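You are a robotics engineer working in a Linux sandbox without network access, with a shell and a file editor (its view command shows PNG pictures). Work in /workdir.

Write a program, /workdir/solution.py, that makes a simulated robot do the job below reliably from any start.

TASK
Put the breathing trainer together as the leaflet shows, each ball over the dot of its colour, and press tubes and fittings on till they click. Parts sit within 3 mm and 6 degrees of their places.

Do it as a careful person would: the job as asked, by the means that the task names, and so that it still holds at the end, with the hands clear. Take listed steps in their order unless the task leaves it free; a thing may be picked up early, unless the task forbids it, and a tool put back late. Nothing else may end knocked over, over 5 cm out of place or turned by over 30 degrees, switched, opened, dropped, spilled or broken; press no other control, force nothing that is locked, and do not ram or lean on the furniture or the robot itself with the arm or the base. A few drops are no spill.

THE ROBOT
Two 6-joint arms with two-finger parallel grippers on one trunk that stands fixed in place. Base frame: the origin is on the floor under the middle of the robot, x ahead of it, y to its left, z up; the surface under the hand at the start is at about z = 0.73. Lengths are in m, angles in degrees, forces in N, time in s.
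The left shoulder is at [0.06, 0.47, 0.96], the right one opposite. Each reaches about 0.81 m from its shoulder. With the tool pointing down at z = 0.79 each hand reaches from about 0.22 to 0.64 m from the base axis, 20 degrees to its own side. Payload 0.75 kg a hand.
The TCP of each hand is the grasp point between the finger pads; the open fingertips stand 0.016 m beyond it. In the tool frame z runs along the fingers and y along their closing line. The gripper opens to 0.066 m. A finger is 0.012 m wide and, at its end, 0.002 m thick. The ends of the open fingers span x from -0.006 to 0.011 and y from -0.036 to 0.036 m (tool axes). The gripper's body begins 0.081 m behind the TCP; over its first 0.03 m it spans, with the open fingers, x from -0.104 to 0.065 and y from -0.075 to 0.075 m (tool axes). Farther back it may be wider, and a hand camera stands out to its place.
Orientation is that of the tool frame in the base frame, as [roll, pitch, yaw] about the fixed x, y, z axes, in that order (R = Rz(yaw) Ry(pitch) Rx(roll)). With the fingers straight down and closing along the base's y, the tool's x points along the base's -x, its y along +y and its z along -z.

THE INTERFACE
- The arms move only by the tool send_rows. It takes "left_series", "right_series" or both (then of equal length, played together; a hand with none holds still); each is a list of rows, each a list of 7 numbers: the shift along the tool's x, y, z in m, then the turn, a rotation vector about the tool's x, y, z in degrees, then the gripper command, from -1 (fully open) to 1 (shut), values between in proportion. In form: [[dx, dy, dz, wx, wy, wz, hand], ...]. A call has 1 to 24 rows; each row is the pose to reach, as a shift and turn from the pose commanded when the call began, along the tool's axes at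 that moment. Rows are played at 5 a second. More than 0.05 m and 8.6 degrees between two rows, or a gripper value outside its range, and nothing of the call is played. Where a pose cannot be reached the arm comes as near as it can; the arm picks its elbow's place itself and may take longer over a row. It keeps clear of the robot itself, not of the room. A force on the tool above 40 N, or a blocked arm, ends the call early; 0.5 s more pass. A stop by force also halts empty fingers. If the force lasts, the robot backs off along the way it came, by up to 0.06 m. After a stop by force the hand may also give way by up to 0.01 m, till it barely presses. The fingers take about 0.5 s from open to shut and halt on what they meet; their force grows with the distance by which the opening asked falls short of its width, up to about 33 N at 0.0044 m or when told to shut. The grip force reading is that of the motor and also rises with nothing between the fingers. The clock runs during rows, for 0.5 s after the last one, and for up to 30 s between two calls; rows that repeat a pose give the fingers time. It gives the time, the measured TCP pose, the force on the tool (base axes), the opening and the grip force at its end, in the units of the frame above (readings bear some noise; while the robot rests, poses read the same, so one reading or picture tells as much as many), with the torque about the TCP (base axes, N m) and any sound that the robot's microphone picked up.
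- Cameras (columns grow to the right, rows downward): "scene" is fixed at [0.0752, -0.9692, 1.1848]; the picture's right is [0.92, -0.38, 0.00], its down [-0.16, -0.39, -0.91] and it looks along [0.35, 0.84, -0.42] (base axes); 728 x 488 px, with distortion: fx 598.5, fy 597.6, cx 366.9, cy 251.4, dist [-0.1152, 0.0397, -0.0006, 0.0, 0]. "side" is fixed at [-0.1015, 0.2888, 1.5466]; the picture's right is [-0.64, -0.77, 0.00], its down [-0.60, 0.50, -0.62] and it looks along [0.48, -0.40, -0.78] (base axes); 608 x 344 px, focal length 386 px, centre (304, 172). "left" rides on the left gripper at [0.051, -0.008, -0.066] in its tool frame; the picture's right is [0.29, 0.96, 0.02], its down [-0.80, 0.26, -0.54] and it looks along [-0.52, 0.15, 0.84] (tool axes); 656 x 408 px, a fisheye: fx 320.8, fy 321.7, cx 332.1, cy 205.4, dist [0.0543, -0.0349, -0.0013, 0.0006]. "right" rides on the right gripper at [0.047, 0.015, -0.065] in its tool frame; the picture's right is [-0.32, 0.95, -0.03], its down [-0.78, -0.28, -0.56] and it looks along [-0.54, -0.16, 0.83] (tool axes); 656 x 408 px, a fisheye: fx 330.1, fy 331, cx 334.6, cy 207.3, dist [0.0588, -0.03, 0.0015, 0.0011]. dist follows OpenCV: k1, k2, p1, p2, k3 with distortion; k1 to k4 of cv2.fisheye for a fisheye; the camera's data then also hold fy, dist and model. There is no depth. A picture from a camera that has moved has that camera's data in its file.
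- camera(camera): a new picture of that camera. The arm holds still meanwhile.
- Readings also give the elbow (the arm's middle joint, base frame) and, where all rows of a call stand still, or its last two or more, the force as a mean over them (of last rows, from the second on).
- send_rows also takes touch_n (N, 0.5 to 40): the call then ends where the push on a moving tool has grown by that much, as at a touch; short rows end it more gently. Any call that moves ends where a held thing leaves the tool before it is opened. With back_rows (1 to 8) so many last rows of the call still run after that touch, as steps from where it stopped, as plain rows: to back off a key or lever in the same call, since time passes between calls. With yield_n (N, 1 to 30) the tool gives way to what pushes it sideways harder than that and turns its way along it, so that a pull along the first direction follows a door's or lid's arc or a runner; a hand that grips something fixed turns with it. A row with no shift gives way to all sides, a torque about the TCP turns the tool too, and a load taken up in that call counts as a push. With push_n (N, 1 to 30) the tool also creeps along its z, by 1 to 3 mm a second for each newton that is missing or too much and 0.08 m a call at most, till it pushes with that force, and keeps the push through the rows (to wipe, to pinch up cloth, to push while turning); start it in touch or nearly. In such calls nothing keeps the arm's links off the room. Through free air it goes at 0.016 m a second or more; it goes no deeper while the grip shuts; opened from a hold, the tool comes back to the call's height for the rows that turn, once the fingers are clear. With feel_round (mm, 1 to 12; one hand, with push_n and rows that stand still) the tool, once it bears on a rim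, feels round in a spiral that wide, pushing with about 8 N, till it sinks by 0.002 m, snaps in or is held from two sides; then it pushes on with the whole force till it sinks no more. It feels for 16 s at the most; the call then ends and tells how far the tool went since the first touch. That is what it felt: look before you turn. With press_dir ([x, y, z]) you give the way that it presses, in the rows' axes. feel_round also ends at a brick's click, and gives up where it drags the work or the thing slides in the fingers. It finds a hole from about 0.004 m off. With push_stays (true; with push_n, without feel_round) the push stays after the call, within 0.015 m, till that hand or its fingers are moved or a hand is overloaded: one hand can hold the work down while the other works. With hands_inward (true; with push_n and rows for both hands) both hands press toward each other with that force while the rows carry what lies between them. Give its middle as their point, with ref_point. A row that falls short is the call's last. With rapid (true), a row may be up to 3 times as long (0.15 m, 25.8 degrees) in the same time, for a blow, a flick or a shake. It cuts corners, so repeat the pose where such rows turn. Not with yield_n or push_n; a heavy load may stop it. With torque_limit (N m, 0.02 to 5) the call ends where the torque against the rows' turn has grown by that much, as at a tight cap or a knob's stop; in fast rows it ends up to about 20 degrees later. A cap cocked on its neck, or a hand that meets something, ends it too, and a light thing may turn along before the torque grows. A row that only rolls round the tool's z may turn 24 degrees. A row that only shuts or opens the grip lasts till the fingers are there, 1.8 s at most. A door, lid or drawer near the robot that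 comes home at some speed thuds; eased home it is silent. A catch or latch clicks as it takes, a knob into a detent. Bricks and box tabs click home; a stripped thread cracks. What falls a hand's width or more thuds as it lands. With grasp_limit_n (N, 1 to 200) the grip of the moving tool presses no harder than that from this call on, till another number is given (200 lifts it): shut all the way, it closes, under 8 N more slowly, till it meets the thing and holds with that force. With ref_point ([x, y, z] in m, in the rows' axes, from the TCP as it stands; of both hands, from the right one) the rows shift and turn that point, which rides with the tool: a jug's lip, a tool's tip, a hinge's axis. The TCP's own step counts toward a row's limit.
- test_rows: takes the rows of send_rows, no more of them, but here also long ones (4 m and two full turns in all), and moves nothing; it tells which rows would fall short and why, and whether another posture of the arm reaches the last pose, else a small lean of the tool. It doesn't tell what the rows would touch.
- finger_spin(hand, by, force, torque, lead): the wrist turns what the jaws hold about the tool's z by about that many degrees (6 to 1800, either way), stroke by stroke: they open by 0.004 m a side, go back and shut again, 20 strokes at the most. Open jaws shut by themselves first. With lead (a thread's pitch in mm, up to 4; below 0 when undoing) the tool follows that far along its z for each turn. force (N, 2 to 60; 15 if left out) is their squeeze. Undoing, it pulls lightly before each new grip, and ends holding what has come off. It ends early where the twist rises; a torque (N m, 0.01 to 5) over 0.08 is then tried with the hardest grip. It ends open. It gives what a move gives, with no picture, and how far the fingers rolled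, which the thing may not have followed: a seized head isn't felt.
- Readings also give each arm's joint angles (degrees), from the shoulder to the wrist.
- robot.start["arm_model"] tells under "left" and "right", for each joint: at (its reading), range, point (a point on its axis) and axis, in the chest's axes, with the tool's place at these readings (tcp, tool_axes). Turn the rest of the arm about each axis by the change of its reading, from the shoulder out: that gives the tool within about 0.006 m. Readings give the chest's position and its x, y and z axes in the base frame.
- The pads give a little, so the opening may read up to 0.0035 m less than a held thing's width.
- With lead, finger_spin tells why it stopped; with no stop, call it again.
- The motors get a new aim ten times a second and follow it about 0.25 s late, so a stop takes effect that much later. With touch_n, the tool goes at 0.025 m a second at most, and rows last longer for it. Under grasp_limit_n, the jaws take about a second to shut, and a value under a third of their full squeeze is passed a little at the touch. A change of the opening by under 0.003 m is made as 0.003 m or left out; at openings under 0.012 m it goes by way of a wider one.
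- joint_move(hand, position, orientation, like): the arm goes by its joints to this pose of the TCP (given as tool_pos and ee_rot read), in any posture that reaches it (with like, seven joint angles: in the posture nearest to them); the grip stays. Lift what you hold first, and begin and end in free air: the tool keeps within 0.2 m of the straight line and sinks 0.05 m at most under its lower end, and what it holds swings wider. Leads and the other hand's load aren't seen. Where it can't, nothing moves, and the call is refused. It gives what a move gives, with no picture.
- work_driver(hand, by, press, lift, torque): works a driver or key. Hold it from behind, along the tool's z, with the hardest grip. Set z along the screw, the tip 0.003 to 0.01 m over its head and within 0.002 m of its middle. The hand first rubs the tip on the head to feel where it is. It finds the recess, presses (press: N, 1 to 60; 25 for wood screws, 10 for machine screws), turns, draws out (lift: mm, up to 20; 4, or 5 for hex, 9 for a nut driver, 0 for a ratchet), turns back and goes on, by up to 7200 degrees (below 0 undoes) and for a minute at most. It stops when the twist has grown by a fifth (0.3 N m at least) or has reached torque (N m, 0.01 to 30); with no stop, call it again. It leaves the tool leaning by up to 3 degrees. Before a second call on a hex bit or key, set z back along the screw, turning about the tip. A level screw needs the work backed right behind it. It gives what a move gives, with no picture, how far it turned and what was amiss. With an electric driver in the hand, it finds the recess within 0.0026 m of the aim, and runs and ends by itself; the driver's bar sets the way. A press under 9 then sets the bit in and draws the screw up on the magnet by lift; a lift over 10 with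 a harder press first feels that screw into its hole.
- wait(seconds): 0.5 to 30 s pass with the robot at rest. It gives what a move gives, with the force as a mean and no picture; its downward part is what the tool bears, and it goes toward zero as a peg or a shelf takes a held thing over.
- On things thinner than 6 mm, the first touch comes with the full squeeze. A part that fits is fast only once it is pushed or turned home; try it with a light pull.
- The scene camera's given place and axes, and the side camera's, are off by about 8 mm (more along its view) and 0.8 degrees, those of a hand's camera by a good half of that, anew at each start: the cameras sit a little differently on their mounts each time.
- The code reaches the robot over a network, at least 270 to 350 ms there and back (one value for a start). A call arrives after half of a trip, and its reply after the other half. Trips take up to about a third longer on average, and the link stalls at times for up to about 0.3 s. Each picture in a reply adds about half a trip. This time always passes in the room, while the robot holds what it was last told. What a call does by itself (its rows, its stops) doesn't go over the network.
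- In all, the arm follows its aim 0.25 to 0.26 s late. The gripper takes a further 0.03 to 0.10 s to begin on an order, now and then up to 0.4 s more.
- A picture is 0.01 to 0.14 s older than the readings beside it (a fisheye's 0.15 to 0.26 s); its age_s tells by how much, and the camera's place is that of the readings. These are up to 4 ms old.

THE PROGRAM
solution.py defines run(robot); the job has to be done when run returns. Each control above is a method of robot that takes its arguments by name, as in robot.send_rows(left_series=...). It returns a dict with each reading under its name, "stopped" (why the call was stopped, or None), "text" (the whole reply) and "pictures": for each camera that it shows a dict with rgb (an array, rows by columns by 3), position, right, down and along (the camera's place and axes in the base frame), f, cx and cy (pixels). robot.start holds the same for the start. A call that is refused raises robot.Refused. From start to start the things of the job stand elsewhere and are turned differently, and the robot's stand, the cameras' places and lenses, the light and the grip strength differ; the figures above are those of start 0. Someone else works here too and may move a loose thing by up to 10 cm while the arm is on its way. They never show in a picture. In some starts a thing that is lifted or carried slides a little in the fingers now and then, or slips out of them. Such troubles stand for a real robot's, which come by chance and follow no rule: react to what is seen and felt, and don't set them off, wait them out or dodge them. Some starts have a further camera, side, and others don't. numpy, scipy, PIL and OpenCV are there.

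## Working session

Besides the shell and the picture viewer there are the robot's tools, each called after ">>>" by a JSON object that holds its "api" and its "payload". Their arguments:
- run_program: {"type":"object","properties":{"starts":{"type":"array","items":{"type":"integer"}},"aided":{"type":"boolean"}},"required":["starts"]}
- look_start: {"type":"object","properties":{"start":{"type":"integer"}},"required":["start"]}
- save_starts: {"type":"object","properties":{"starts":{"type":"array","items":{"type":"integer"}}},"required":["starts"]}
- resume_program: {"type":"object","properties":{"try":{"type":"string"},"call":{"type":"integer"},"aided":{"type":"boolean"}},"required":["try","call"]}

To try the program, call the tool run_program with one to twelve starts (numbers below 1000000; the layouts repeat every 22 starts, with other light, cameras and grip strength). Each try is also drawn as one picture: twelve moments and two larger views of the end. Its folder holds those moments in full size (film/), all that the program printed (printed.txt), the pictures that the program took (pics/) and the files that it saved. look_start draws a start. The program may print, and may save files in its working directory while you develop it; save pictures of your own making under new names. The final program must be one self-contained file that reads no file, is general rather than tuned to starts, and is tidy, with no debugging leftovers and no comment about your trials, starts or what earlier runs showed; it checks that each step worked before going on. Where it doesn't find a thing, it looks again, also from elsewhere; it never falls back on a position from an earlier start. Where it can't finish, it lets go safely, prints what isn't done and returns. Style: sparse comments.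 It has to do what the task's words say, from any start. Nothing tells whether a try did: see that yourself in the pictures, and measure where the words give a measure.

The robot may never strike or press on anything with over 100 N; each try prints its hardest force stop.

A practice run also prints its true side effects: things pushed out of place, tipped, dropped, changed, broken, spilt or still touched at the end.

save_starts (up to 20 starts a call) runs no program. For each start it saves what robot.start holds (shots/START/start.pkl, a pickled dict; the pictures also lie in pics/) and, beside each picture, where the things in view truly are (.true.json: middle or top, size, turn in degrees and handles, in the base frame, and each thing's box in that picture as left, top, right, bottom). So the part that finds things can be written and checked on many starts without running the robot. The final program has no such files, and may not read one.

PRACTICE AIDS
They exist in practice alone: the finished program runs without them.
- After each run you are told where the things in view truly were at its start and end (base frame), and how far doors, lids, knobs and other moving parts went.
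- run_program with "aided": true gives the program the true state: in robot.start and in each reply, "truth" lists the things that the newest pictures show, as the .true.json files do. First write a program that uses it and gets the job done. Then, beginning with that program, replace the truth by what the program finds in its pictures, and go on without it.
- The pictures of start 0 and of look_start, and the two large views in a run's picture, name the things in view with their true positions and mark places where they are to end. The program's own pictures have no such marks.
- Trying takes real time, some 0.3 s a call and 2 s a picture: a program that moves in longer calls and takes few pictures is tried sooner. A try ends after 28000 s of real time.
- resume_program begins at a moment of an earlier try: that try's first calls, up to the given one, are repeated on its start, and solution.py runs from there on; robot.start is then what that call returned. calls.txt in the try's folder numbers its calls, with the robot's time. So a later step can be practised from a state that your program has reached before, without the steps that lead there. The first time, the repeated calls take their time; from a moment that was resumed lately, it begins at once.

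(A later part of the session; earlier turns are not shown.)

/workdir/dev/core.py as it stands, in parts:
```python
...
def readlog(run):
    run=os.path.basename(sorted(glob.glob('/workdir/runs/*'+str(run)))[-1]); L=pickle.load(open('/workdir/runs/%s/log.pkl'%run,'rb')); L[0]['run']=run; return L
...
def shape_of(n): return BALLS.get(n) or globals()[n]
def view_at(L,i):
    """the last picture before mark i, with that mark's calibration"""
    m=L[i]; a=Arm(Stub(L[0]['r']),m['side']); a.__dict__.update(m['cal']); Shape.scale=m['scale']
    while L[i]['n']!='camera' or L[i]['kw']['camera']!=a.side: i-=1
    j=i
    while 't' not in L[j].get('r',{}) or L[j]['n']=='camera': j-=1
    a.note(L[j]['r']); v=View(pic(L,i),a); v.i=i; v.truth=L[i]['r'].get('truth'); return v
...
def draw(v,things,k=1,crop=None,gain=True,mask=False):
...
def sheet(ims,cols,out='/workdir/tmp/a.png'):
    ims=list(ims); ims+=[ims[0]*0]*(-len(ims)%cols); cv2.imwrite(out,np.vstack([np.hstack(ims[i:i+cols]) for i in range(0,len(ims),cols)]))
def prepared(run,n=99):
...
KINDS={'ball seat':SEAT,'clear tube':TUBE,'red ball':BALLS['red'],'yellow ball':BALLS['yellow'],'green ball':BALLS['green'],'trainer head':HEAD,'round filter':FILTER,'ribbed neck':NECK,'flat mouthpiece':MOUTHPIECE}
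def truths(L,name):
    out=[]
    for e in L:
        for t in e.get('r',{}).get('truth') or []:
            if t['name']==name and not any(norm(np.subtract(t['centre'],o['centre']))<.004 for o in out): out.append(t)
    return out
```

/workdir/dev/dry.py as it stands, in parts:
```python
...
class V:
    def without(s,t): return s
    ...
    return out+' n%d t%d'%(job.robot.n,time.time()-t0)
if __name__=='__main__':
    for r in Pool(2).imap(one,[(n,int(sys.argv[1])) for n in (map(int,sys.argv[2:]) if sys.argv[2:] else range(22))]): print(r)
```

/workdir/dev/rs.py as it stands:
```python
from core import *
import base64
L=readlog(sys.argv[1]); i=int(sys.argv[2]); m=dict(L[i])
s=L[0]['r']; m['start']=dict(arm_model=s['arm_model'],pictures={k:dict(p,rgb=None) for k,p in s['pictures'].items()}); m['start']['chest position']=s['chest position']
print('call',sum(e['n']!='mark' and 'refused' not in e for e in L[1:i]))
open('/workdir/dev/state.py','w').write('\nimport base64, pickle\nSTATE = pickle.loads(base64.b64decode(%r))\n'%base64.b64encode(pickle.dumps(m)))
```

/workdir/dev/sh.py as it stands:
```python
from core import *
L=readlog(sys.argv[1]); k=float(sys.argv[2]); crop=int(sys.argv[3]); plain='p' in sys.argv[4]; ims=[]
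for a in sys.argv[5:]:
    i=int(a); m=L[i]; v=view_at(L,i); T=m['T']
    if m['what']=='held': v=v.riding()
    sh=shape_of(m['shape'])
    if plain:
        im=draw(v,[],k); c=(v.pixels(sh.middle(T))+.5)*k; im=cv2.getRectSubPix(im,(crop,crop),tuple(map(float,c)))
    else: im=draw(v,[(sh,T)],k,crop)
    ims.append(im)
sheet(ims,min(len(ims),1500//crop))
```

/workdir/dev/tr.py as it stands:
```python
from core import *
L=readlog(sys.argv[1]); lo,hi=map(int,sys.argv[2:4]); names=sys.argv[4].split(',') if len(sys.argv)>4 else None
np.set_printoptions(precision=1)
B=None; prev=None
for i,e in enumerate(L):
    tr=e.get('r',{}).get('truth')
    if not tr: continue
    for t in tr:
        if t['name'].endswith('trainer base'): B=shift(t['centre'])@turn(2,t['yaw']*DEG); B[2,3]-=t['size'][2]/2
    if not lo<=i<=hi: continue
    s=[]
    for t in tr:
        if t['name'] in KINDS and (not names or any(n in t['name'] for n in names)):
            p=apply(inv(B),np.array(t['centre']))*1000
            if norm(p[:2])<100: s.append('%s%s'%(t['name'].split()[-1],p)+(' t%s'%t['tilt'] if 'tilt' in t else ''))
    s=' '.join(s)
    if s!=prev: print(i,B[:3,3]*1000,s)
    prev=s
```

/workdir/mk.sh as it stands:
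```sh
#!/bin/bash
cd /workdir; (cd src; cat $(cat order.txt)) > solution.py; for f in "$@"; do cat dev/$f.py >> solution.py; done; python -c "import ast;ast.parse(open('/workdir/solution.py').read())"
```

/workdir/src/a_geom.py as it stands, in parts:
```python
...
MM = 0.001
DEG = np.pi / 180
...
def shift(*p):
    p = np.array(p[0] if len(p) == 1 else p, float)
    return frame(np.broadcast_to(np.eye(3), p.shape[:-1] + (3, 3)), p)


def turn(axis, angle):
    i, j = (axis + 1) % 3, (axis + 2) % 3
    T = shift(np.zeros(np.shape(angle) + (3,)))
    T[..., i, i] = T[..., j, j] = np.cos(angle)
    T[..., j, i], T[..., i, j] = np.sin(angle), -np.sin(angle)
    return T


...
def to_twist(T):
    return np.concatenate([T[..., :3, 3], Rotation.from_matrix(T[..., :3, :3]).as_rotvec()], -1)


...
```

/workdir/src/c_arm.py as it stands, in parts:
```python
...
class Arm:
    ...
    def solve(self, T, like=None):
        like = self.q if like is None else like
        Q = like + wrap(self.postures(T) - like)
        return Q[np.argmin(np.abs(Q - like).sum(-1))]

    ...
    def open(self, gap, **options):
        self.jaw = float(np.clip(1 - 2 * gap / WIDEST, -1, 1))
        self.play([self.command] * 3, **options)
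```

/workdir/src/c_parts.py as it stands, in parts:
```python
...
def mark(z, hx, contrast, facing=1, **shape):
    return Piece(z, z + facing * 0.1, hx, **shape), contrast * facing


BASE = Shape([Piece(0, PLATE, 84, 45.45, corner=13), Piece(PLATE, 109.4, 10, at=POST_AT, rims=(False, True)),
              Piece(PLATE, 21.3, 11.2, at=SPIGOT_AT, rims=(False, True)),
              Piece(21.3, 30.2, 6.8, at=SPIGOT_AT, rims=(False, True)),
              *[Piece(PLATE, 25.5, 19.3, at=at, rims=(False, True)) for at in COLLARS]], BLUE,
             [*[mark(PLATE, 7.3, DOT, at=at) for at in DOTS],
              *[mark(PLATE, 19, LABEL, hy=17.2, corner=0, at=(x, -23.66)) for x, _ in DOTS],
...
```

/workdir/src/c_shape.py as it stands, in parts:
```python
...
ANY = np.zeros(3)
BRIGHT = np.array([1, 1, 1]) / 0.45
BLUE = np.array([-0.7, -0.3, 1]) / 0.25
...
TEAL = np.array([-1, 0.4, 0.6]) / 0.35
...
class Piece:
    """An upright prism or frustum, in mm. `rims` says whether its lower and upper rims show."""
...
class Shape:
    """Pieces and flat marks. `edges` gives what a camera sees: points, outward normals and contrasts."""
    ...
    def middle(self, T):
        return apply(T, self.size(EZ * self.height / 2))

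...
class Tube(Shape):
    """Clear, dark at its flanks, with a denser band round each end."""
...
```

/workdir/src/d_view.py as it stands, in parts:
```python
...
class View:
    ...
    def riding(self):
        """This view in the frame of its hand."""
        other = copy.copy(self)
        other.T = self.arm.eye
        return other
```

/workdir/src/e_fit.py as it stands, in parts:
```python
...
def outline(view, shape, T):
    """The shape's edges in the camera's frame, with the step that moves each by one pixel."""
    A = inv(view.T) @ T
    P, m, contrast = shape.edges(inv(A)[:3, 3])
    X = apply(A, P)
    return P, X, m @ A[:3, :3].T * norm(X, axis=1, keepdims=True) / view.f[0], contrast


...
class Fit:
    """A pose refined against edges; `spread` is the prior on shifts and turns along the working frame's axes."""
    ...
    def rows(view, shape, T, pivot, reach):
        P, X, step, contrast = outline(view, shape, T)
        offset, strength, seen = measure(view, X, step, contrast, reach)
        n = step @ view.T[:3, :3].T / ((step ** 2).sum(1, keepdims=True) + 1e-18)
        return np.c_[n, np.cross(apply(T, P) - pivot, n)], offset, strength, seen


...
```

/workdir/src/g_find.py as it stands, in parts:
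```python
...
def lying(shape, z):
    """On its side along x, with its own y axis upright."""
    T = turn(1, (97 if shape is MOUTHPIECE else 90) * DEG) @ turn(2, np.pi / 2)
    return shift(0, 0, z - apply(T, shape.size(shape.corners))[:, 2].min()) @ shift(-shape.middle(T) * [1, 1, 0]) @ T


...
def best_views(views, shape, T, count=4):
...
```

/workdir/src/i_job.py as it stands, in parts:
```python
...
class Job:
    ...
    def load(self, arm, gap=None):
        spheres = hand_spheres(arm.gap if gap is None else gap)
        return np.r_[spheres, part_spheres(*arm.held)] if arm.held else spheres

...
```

>>> {"api": "resume_program", "payload": {"try": "012_start115", "call": 101, "aided": true}}

```text
start 115: the program ran to its end; ended at 314 s after 69 calls; force stops 0; side effects: bt seat1 is still touched; picture: runs/016_start115/film.png
truly, at the start (base frame, m): breathing trainer base middle [0.422, -0.078, 0.796], turned 24.0 degrees; ball seat middle [0.387, 0.256, 0.753], turned -143.0 degrees; red ball middle [0.364, 0.112, 0.756], turned -117.0 degrees; ball seat middle [0.439, 0.191, 0.755], turned 29.0 degrees; yellow ball middle [0.356, 0.15, 0.758], turned 156.0 degrees; ball seat middle [0.401, 0.034, 0.752], turned 71.0 degrees; green ball middle [0.3, 0.255, 0.75], turned -61.0 degrees; clear tube middle [0.549, 0.287, 0.756], turned -120.0 degrees; clear tube middle [0.436, 0.13, 0.761], turned 63.0 degrees; clear tube middle [0.603, 0.14, 0.759], turned -69.0 degrees; trainer head middle [0.278, -0.35, 0.756], turned 94.0 degrees; round filter middle [0.37, -0.384, 0.763], turned -44.0 degrees; ribbed neck middle [0.405, -0.324, 0.756], turned -16.0 degrees; flat mouthpiece middle [0.439, -0.331, 0.753], turned -12.0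 degrees; white tube board middle [0.443, 0.14, 0.746], turned -97.0 degrees; grey fittings board middle [0.376, -0.309, 0.745], turned -80.0 degrees
truly, at the end (base frame, m): breathing trainer base middle [0.324, -0.051, 0.796], turned 19.0 degrees; ball seat middle [0.293, -0.042, 0.784], turned 30.0 degrees; red ball middle [0.364, 0.112, 0.756], turned -117.0 degrees; ball seat middle [0.439, 0.191, 0.755], turned 29.0 degrees; yellow ball middle [0.356, 0.15, 0.758], turned 156.0 degrees; ball seat middle [0.401, 0.034, 0.752], turned 71.0 degrees; green ball middle [0.3, 0.255, 0.75], turned -61.0 degrees; clear tube middle [0.549, 0.287, 0.756], turned -120.0 degrees; clear tube middle [0.436, 0.13, 0.761], turned 63.0 degrees; clear tube middle [0.603, 0.14, 0.759], turned -69.0 degrees; trainer head middle [0.278, -0.35, 0.756], turned 94.0 degrees; round filter middle [0.37, -0.384, 0.763], turned -44.0 degrees; ribbed neck middle [0.405, -0.324, 0.756], turned -16.0 degrees; flat mouthpiece middle [0.439, -0.331, 0.753], turned -12.0 degrees; grey fittings board middle [0.376, -0.309, 0.745], turned -80.0 degrees; white tube board middle [0.443, 0.14, 0.746], turned -97.0 degrees
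0 g3.2/2/1 g-0.2/2/0 [0. 0.]
[[ 0.06  0.   -0.    0.03 -0.11  0.03]
 [ 0.06 -0.   -0.    0.02  0.23  0.02]] [[ 0.98  0.02  0.05]
 [ 0.02  0.96 -0.15]] [0.12 0.89 0.3  0.11 0.22 0.14]
0 g5.6/1/0 g5.2/4/1 s3.1/5/0 s0.3/5/1 [-2.  3.]
0 g2.2/4/1 [-3.  3.]
0 g4.9/4/1 g-0.7/4/1 [-4.  4.]
1 g2.0/4/0 [-4.  5.]
1 g2.4/4/0 [-5.  7.]
1 g1.0/4/1 [-7.  9.]
1 g5.2/5/2 g4.8/7/2 s1.4/8/1 [-9. 11.]
2 g2.7/7/1 g-0.7/7/1 [-10.  12.]
2 g5.8/7/1 g-0.6/7/1 [-11.  14.]
2 g5.3/7/2 g0.1/7/1 [-13.  16.]
2 g4.9/7/2 g4.4/9/2 s1.5/10/1 [-14.  18.]
3 g5.6/10/1 g0.3/10/1 [-15.  19.]
3 g9.1/10/3 s8.9/10/3 s7.3/9/1 s5.1/9/1 [-17.  25.]
3 g5.3/9/2 g4.3/10/2 s1.9/11/2 [-19.  26.]
3 g5.6/10/4 g5.2/12/4 s2.5/13/2 [-19.  27.]
```

```bash
cd /workdir/dev; python rs.py 012_start115 825; cd ..; ./mk.sh state x7 log
```

```text
call 532
```

>>> {"api": "resume_program", "payload": {"try": "012_start115", "call": 532, "aided": true}}

```text
start 115: the program ran to its end; ended at 1263 s after 120 calls; force stops 0; side effects: bt neck is still touched; picture: runs/017_start115/film.png
truly, at the start (base frame, m): breathing trainer base middle [0.422, -0.078, 0.796], turned 24.0 degrees; ball seat middle [0.387, 0.256, 0.753], turned -143.0 degrees; red ball middle [0.364, 0.112, 0.756], turned -117.0 degrees; ball seat middle [0.439, 0.191, 0.755], turned 29.0 degrees; yellow ball middle [0.356, 0.15, 0.758], turned 156.0 degrees; ball seat middle [0.401, 0.034, 0.752], turned 71.0 degrees; green ball middle [0.3, 0.255, 0.75], turned -61.0 degrees; clear tube middle [0.549, 0.287, 0.756], turned -120.0 degrees; clear tube middle [0.436, 0.13, 0.761], turned 63.0 degrees; clear tube middle [0.603, 0.14, 0.759], turned -69.0 degrees; trainer head middle [0.278, -0.35, 0.756], turned 94.0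 degrees; round filter middle [0.37, -0.384, 0.763], turned -44.0 degrees; ribbed neck middle [0.405, -0.324, 0.756], turned -16.0 degrees; flat mouthpiece middle [0.439, -0.331, 0.753], turned -12.0 degrees; white tube board middle [0.443, 0.14, 0.746], turned -97.0 degrees; grey fittings board middle [0.376, -0.309, 0.745], turned -80.0 degrees
truly, at the end (base frame, m): breathing trainer base middle [0.346, -0.101, 0.796], turned 26.0 degrees; ball seat middle [0.315, -0.095, 0.767], turned -16.0 degrees; red ball middle [0.315, -0.095, 0.787], turned 107.0 degrees; ball seat middle [0.395, -0.056, 0.767], turned 68.0 degrees; yellow ball middle [0.355, -0.076, 0.787], turned -63.0 degrees; ball seat middle [0.355, -0.076, 0.767], turned 110.0 degrees; green ball middle [0.395, -0.056, 0.787], turned -110.0 degrees; clear tube middle [0.355, -0.075, 0.806], turned -83.0 degrees; clear tube middle [0.396, -0.055, 0.806], turned 67.0 degrees; clear tube middle [0.315, -0.094, 0.805], turned 30.0 degrees; trainer head middle [0.338, -0.084, 0.859], turned 25.0 degrees; round filter middle [0.305, -0.151, 0.783], turned -22.0 degrees; ribbed neck middle [0.309, -0.154, 0.842], turned -28.0 degrees; flat mouthpiece middle [0.439, -0.331, 0.753], turned -12.0 degrees; grey fittings board middle [0.376, -0.309, 0.745], turned -80.0 degrees; white tube board middle [0.443, 0.14, 0.746], turned -97.0 degrees
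[[-0.02 -0.   -0.02  0.18  0.04 -0.04]
 [ 0.19 -0.   -0.02  0.26  0.04 -0.02]] [[ 0.96 -0.02  0.02]
 [-0.02  0.93  0.07]] [0.14 0.64 0.15 0.15 0.29 0.14]
0 g8.0/2/1 g4.4/2/1 g4.0/3/1 s4.3/2/0 s4.4/1/1 s4.1/1/0 [1. 0.]
0 g7.3/1/1 g4.1/1/1 g4.1/1/1 s4.3/1/1 s4.2/1/1 s4.3/2/2 [ 4. -2.]
0 g7.3/2/0 g3.9/2/0 g3.9/2/0 s3.9/2/1 s3.9/1/1 s4.0/2/1 [ 6. -2.]
0 g7.2/2/1 g3.7/2/1 g3.7/2/1 s3.8/2/1 s3.8/2/2 s3.6/2/1 [ 7. -4.]
1 g5.8/2/1 g3.5/1/1 s3.5/2/1 s3.4/2/1 s3.4/2/2 [10. -6.]
1 g8.5/2/1 g4.0/2/1 g4.0/2/1 s3.9/2/2 s4.0/2/2 s4.1/4/2 [10. -8.]
1 g11.0/3/2 g4.4/3/2 g3.4/3/1 s3.5/3/1 s3.4/2/1 s3.7/3/2 [ 11. -11.]
1 g10.3/3/1 g3.8/2/1 g3.4/2/1 s3.2/2/1 s3.5/2/2 s3.5/2/1 [ 13. -12.]
2 g5.4/2/1 g3.3/1/1 s3.3/1/1 s3.2/2/1 s3.3/2/2 [ 15. -12.]
2 g4.9/2/2 g3.1/1/2 s3.1/1/1 s2.9/2/1 s3.1/2/2 [ 17. -13.]
2 g10.3/2/2 g3.5/2/2 g3.0/2/2 s3.2/2/1 s3.3/2/2 s3.1/2/2 [ 18. -16.]
2 g10.7/2/0 g3.9/2/2 g3.1/2/2 s3.2/2/2 s3.1/2/2 s3.1/2/0 [ 19. -17.]
3 g12.6/1/4 s12.5/1/5 s10.6/3/1 s10.1/4/3 [ 20. -17.]
3 g6.5/4/3 g3.0/3/3 g3.0/3/3 s2.9/3/3 s2.8/3/3 s3.0/3/2 [ 21. -17.]
3 g12.5/3/3 s10.9/3/2 s10.5/3/2 s9.5/4/4 [ 19. -20.]
3 g12.7/2/3 s12.4/3/3 s12.5/3/4 s12.5/3/4 [ 19. -20.]
```

```bash
cd /workdir/dev; ls -la ../runs/*/log.pkl | awk '{print $5,$9}'; python tr.py 017_start115 0 9 neck,filter; python - <<'E'
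import json,glob,numpy as np
from collections import defaultdict
D=defaultdict(dict)
for n in range(26):
    for f in glob.glob('/workdir/shots/%d/pics/*.true.json'%n):
        J=json.load(open(f)); J=J if isinstance(J,list) else J.get('things') or J
        for t in J: D[t['name']][n]=t['size']
names=['breathing trainer base','ball seat','clear tube','red ball','trainer head','round filter','ribbed neck','flat mouthpiece','white tube board','grey fittings board']
sc={n:(D['breathing trainer base'][n][0]+D['trainer head'][n][0]+D['breathing trainer base'][n][2]+D['breathing trainer base'][n][1]) for n in range(26) if n in D['trainer head'] and n in D['breathing trainer base']}
k=168/np.mean([D['breathing trainer base'][n][0]/sc[n] for n in sc])
for m in names: print(m,np.mean([np.array(D[m][n])/sc[n]*k for n in sc if n in D[m]],0).round(2))
E
```

```text
13040640 ../runs/003_start0/log.pkl
1027947 ../runs/006_start0/log.pkl
31229722 ../runs/008_start8/log.pkl
16351923 ../runs/009_start110/log.pkl
17166808 ../runs/009_start111/log.pkl
17165872 ../runs/009_start112/log.pkl
17165301 ../runs/009_start113/log.pkl
17166454 ../runs/009_start114/log.pkl
17165202 ../runs/009_start115/log.pkl
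17164368 ../runs/009_start116/log.pkl
17165976 ../runs/009_start117/log.pkl
17165748 ../runs/009_start118/log.pkl
17164448 ../runs/009_start119/log.pkl
17165055 ../runs/009_start120/log.pkl
25429896 ../runs/010_start124/log.pkl
4245760 ../runs/011_start118/log.pkl
5829863 ../runs/012_start115/log.pkl
3957366 ../runs/012_start118/log.pkl
3944749 ../runs/012_start129/log.pkl
5644 ../runs/013_start115/log.pkl
100596 ../runs/014_start115/log.pkl
491183 ../runs/015_start115/log.pkl
324923 ../runs/016_start115/log.pkl
603122 ../runs/017_start115/log.pkl
0 [327.  -81.  738.5] filter[-58.  -27.1  44.5] t0 neck[-56.8 -25.5  98.5] t2
1 [327.  -81.  738.5] filter[-58.  -27.1  44.5] t0 neck[-56.8 -25.5 102.5] t2
2 [327.  -81.  738.5] filter[-58.  -27.1  44.5] t0 neck[-58.  -27.1  99.5] t2
3 [327.  -81.  738.5] filter[-58.  -27.1  44.5] t0 neck[-59.4 -27.3  90.5] t2
4 [327.  -81.  738.5] filter[-58.  -27.1  44.5] t0 neck[-59.4 -27.3  86.5] t2
5 [327.  -81.  738.5] filter[-58.  -27.1  44.5] t0 neck[-59.4 -27.3  86.5] t3
6 [327.  -81.  738.5] filter[-58.  -27.1  44.5] t0 neck[-58.6 -27.9  86.5] t2
7 [327.  -82.  738.5] filter[-58.8 -26.5  44.5] t0 neck[-58.8 -26.5  86.5] t1
8 [328.  -81.  738.5] filter[-58.1 -28.9  44.5] t0 neck[-58.3 -27.5  86.5] t1
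9 [329.  -82.  738.5] filter[-58.8 -26.5  44.5] t0 neck[-58.2 -25.7 101.5] t1Traceback (most recent call last):
  File "<stdin>", line 7, in <module>
KeyError: 'size'
```

```bash
cd /workdir/dev; python sh.py 012_start115 2.2 740 p 659 679 688 754
```

```text
(no output)
```

View /workdir/tmp/a.png

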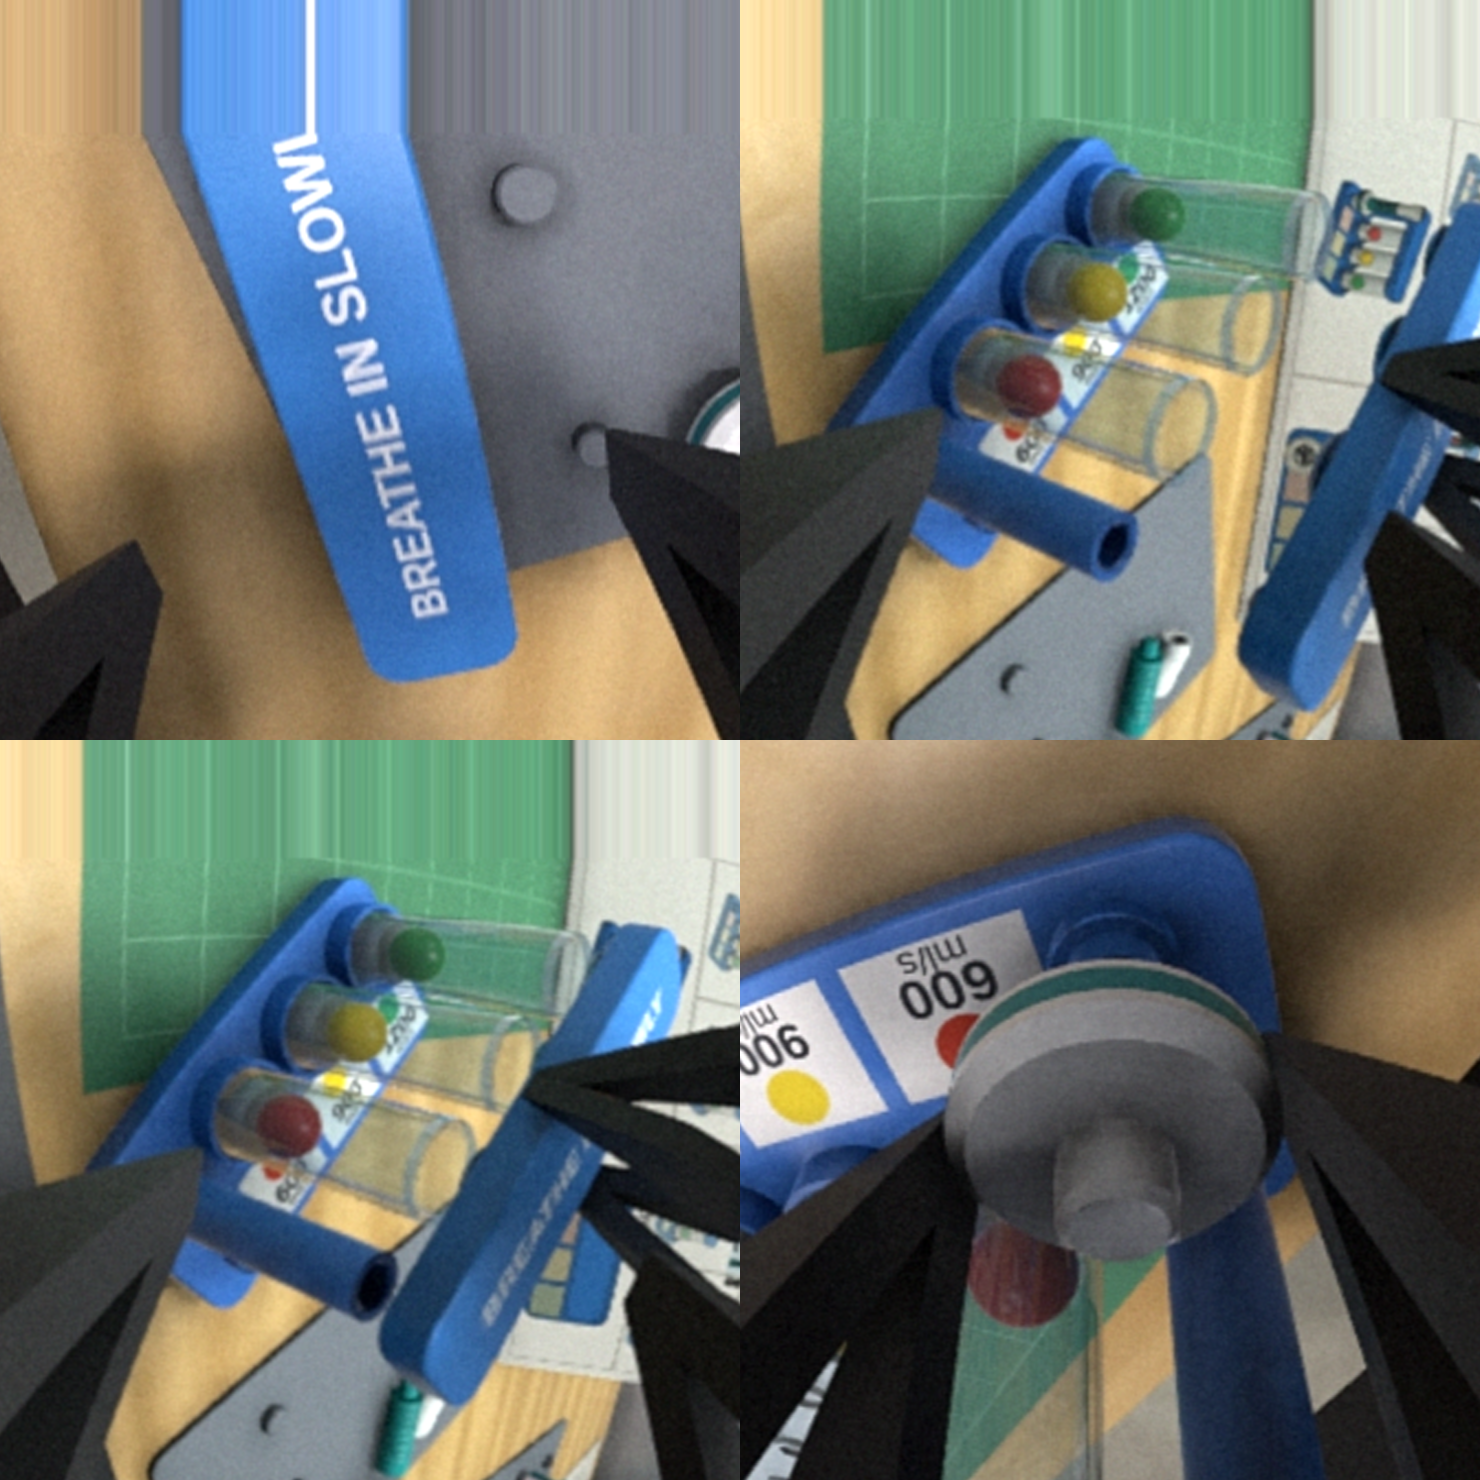

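```bash
cd /workdir/dev; python - <<'E'
import json,glob,numpy as np
from collections import defaultdict
D=defaultdict(dict); TI=defaultdict(list)
for n in range(26):
    seen=set()
    for f in glob.glob('/workdir/shots/%d/pics/*.true.json'%n):
        J=json.load(open(f)); J=J if isinstance(J,list) else J.get('things') or J
        for t in J:
            if 'size' in t:
                D[t['name']][n]=t['size']
                if n<22 and (t['name'],*t['centre']) not in seen: seen.add((t['name'],*t['centre'])); TI[t['name']].append(t.get('tilt'))
names=['breathing trainer base','ball seat','clear tube','red ball','trainer head','round filter','ribbed neck','flat mouthpiece','white tube board','grey fittings board']
sc={n:(D['breathing trainer base'][n][0]+D['trainer head'][n][0]+D['breathing trainer base'][n][2]+D['breathing trainer base'][n][1]) for n in range(26) if n in D['trainer head'] and n in D['breathing trainer base']}
k=168/np.mean([D['breathing trainer base'][n][0]/sc[n] for n in sc])
from collections import Counter
for m in names: print(m,np.mean([np.array(D[m][n])/sc[n]*k for n in sc if n in D[m]],0).round(2),dict(Counter(TI[m])) if 'red' not in m else '')
print([n for n in D if n not in names])
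E
cat t6.py | head -30
```

```text
breathing trainer base [168.    91.43 110.15] {0: 22}
ball seat [25.2  25.2  20.56] {0: 61, 15: 2, 16: 1, 17: 1, 22: 1}
clear tube [31.79 31.79 93.34] {86: 3, 90: 54, 0: 6, 94: 2, 85: 1}
red ball [22.43 22.43 22.43] 
trainer head [162.27  39.13  22.43] {0: 18, 6: 1, 4: 3}
round filter [41.04 41.04 35.42] {0: 21, 15: 1}
ribbed neck [21.45 21.45 64.4 ] {104: 1, 97: 1, 90: 16, 98: 1, 91: 1, 84: 1, 81: 1}
flat mouthpiece [27.11 19.66 42.91] {97: 18, 106: 1, 87: 1, 108: 1, 92: 1}
white tube board [186.77 252.09  12.99] {0: 21}
grey fittings board [186.77 252.02  12.07] {0: 18}
['yellow ball', 'green ball', 'breathing trainer leaflet']
from core import *
from multiprocessing import Pool
cv2.setNumThreads(1)
def one(run):
    arms,views,L,table,B=prepared(run); vs=[v.without([(BASE,B)]) for v in views if v.arm.side=='left']; tr=truths(L,'clear tube'); t0=time.time()
    z=table+BOARD/2; R=[]; I=np.eye(4)[None]
    C=[('L',T) for T in scan(vs,TUBE_CORE,lying(TUBE,z),LEFT_AREA,np.arange(0,180,6)*DEG,10,cell=3*MM)]
    C+=[('D',T) for T in scan(vs,TUBE,lying(TUBE,z),LEFT_AREA,np.arange(0,180,6)*DEG,10)]
    C+=[('S',T) for T in scan(vs,TUBE,standing(TUBE,z),LEFT_AREA,[0.],10,z+TUBE.size(91))]
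    for k,(tag,T) in enumerate(C):
        near=best_views(vs,TUBE,T)
        if not near: continue
        f=Fit(near,TUBE,T,RESTING,(5,4,3,2,2)); d=[norm(TUBE.middle(f.T)-t['centre']) for t in tr]
        R.append((tag+str(k%10),f.score,rate(near,TUBE_CORE,f.T,I,3.5)[0],min(d),int(np.argmin(d)),f,near[0]))
    out=run[-3:]; ims=[]
    for i,t in enumerate(tr):
        m=sorted([r for r in R if r[4]==i and r[3]<.012],key=lambda r:-r[1]-r[2])
        out+=' | %d '%t['tilt']+(','.join(r[0] for r in m)+' %d+%d e%.0f'%(100*m[0][1],100*m[0][2],m[0][3]*1000) if m else 'MISS')
        if m: ims.append(draw(m[0][6],[(TUBE,m[0][5].T)],2,260))
    b=sorted([r for r in R if r[3]>.03],key=lambda r:-r[1]-r[2])
    return out+' || '+' '.join('%s %d+%d'%(r[0],100*r[1],100*r[2]) for r in b[:2]+[r for r in b if r[0][0]=='S'][:1])+' t%.0f'%(time.time()-t0),ims
R=Pool(2).map(one,['009_start%d'%s for s in range(110,121)])
for r in R: print(r[0])
sheet([i for r in R for i in r[1]][:28],7)
```

```bash
cd /workdir/dev; cat > mf.py <<'E'
from core import *
cv2.setNumThreads(1)
def instances(name):
    shape=KINDS[name]; out=[]
    for run in ['009_start%d'%s for s in range(110,121)]:
        arms,views,L,table,B=prepared(run); vs=[v.without([(BASE,B)]) for v in views]
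        for t in truths(L,name):
            if t['tilt'] not in (0,90,97) and 'd ball' not in name: continue
            T=turn(2,t['yaw']*DEG)@(lying(shape,0) if t['tilt']>45 and 'd ball' not in name else np.eye(4)); T=shift(np.array(t['centre'])-shape.middle(T))@T
            near=[v for v in vs if any(o['name']==name and norm(np.subtract(o['centre'],t['centre']))<.003 for o in v.truth or [])]
            if not near: continue
            near=best_views(near,shape,T,4)
            if len(near)<2: continue
            c=shape.middle(T); f=max((Fit(near,shape,shift(c)@turn(2,k*np.pi/2)@shift(-c)@T,[.005]*3+[.03]*3) for k in range(4)),key=lambda f:f.score)
            if f.score>.35: out+=[[v,f.T,Shape.scale,f.T] for v in near]
    for run in RUNS:
        L=readlog(run)
        for i,m in enumerate(L):
            if m['n']=='mark' and m['what'] in('sight','held') and shape_of(m['shape']) is shape and m['score']>.29:
                v=view_at(L,i); out.append([v.riding() if m['what']=='held' else v,m['T'],m['scale'],m['T']])
    return out
RUNS=['012_start115','011_start118','012_start129']
def fitmodel(make,p,I,fixed=(),n=6):
    keys=[k for k in p if k not in fixed]; p=dict(p)
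    for it in range(n):
        S=make(**p); dS=[make(**dict(p,**{k:p[k]+1e-3})) for k in keys]; H=np.eye(len(keys))*1.; g=np.zeros(len(keys)); sc=[]
        for ins in I:
            v,T,Shape.scale,T0=ins; spread=np.array([.001]*3+[.02]*3)
            f=Fit([v],S,T,spread,(3,2),prior=T0); ins[1]=T=f.T; sc.append(f.score)
            reach=max(2,int(1.3e-3*v.f[0]/norm(v.T[:3,3]-S.middle(T))))
            J,r,w,seen=Fit.rows(v,S,T,S.middle(T),reach); P,X,step,_=outline(v,S,T); D=[]
            for s in dS:
                X2=outline(v,s,T)[1]
                if len(X2)!=len(X): break
                D.append(((X2-X)*step).sum(1)/(step**2).sum(1).clip(1e-18)/1e-3)
            else:
                A=np.c_[J,np.array(D).T]; w=w*seen/(1+(r/(.3*reach))**2)*(np.abs(A[:,6:]).max(1)<20); N=A.T@(w[:,None]*A); b=A.T@(w*r); N[:6,:6]+=np.diag(2/spread**2)
                b[:6]-=2/spread**2*np.r_[S.middle(T)-S.middle(T0),to_twist(T@inv(T0))[3:]]
                K=N[6:,:6]@inv(N[:6,:6]); H+=N[6:,6:]-K@N[:6,6:]; g+=b[6:]-K@b[:6]
        d=np.linalg.solve(H,g)
        for k,x in zip(keys,d): p[k]+=1.3*x
        print('%.3f'%np.mean(sc),' '.join('%s=%.2f'%(k,p[k]) for k in keys),flush=True)
    return make(**p)
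def show(S,I,n=12):
    ims=[]
    for v,T,Shape.scale,_ in sorted(I,key=lambda i:norm(i[0].T[:3,3]-i[1][:3,3]))[:n]:
        k=min(6,300/(max(S.height,2*S.corners[:,0].max())*MM*v.f[0]/norm(v.T[:3,3]-S.middle(T)))); ims.append(draw(v,[(S,T)],k,370))
    sheet(ims,4)
if __name__=='__main__':
    w=sys.argv[1]; N=(False,True); 
    if w=='filter':
        I=instances('round filter')
        S=fitmodel(lambda r0,z0,z1,z2,z3,r3,r4,z4,r5:Shape([Piece(0,z0,r0,rims=(True,False)),Piece(z0,z1,r3,top=(20.5,20.5),rims=(False,False)),Piece(z1,z2,20.5),Piece(z2,z3,20.5,top=(r3,r3),rims=N),Piece(z3,z4,r4,rims=(True,False)),Piece(z4,35.4,r4,top=(r5,r5),rims=N)],ANY),dict(r0=11.2,z0=13,z1=15.1,z2=23.2,z3=26.2,r3=17.2,r4=6.1,z4=33.3,r5=4.8),I,['z0'])
    if w=='neck':
        I=instances('ribbed neck')
        S=fitmodel(lambda r0,z0,r1,z1,r2,r3:Shape([Piece(0,z0,r0,rims=(True,False)),Piece(z0,z1,r1,rims=N),Piece(z1,62.4,r2,rims=(False,False)),Piece(62.4,64.4,r2,top=(r3,r3),rims=N)],TEAL,inner=None),dict(r0=10.3,z0=12.1,r1=10.2,z1=55.1,r2=5.6,r3=4.3),I,['z0'])
    if w=='mouth':
        I=instances('flat mouthpiece')
        S=fitmodel(lambda r0,z0,a,b,z1,c,d:Shape([Piece(0,z0,r0,rims=(True,False)),Piece(z0,z1,r0,top=(a,b),rims=(False,False)),Piece(z1,42.9,a,b,top=(c,d),rims=N)],BRIGHT),dict(r0=9.8,z0=11.1,z1=28.2,a=12.7,b=6.1,c=13.4,d=5.1),I,['z0','z1'])
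    if w=='head':
        I=instances('trainer head')
        S=fitmodel(lambda z0,a,b,c:Shape([Piece(z0,22.4,a,b,corner=c)],BLUE),dict(z0=7.2,a=81.1,b=19.56,c=11.2),I)
    if w=='seat':
        I=instances('ball seat')
        S=fitmodel(lambda r,h,b:Shape([Piece(0,h,r)],ANY,[mark(h,b,-BRIGHT)],inner=BRIGHT),dict(r=12.6,h=20.56,b=5.1),I)
    if w=='tube':
        I=instances('clear tube')
        def mk(r,h,wall,band):
            t=Tube([Piece(0,h,r)],-2*BRIGHT); t.WALL=wall; t.BAND=band; return t
        S=fitmodel(mk,dict(r=15.9,h=93.34,wall=1.4,band=3.5),I)
    show(S,I); os.rename('/workdir/tmp/a.png','/workdir/tmp/%s.png'%w)
E
export OMP_NUM_THREADS=1; (python mf.py filter > ../tmp/1.txt; python mf.py neck >> ../tmp/1.txt; python mf.py seat >> ../tmp/1.txt) & python mf.py mouth; python mf.py head; python mf.py tube; wait; cat ../tmp/1.txt
```

```text
0.675 r0=9.68 a=13.14 b=5.78 c=13.35 d=5.20
0.684 r0=9.68 a=13.14 b=5.37 c=13.32 d=5.16
0.684 r0=9.68 a=13.15 b=5.08 c=13.33 d=5.18
0.686 r0=9.68 a=13.17 b=4.73 c=13.34 d=5.16
0.687 r0=9.68 a=13.17 b=4.65 c=13.34 d=5.15
0.684 r0=9.68 a=13.16 b=4.74 c=13.34 d=5.17
0.692 z0=8.92 a=80.95 b=19.34 c=11.96
0.749 z0=9.11 a=80.98 b=19.36 c=12.47
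0.752 z0=9.11 a=81.05 b=19.36 c=12.76
0.753 z0=9.12 a=81.13 b=19.36 c=12.95
0.752 z0=9.11 a=81.19 b=19.36 c=13.11
0.753 z0=9.11 a=81.23 b=19.36 c=13.21
0.442 r=15.85 h=93.60 wall=1.23 band=3.57
0.448 r=15.82 h=93.66 wall=1.08 band=3.59
0.450 r=15.80 h=93.69 wall=0.88 band=3.62
0.453 r=15.79 h=93.70 wall=0.67 band=3.66
0.455 r=15.78 h=93.71 wall=0.46 band=3.70
0.458 r=15.77 h=93.73 wall=0.29 band=3.76
0.462 r0=10.80 z1=15.84 z2=23.97 z3=27.41 r3=17.53 r4=6.49 z4=33.30 r5=5.34
0.514 r0=10.80 z1=15.97 z2=24.10 z3=27.86 r3=17.71 r4=6.99 z4=33.30 r5=5.68
0.536 r0=10.91 z1=15.85 z2=23.90 z3=27.98 r3=17.79 r4=7.17 z4=33.30 r5=5.92
0.540 r0=10.99 z1=15.83 z2=23.83 z3=28.11 r3=17.84 r4=7.23 z4=33.30 r5=5.98
0.541 r0=11.03 z1=15.80 z2=23.76 z3=28.19 r3=17.88 r4=7.27 z4=33.30 r5=6.01
0.542 r0=11.05 z1=15.73 z2=23.69 z3=28.28 r3=17.90 r4=7.33 z4=33.30 r5=6.03
0.611 r0=10.48 r1=10.26 z1=54.94 r2=5.60 r3=4.50
0.615 r0=10.56 r1=10.28 z1=54.91 r2=5.60 r3=4.49
0.620 r0=10.60 r1=10.28 z1=54.87 r2=5.64 r3=4.44
0.620 r0=10.60 r1=10.29 z1=54.88 r2=5.65 r3=4.47
0.621 r0=10.59 r1=10.29 z1=54.89 r2=5.66 r3=4.43
0.617 r0=10.61 r1=10.30 z1=54.86 r2=5.67 r3=4.44
0.583 r=12.68 h=20.48 b=4.95
0.591 r=12.68 h=20.41 b=4.76
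0.600 r=12.67 h=20.34 b=4.56
0.608 r=12.67 h=20.27 b=4.40
0.613 r=12.68 h=20.23 b=4.30
0.614 r=12.67 h=20.21 b=4.21
```

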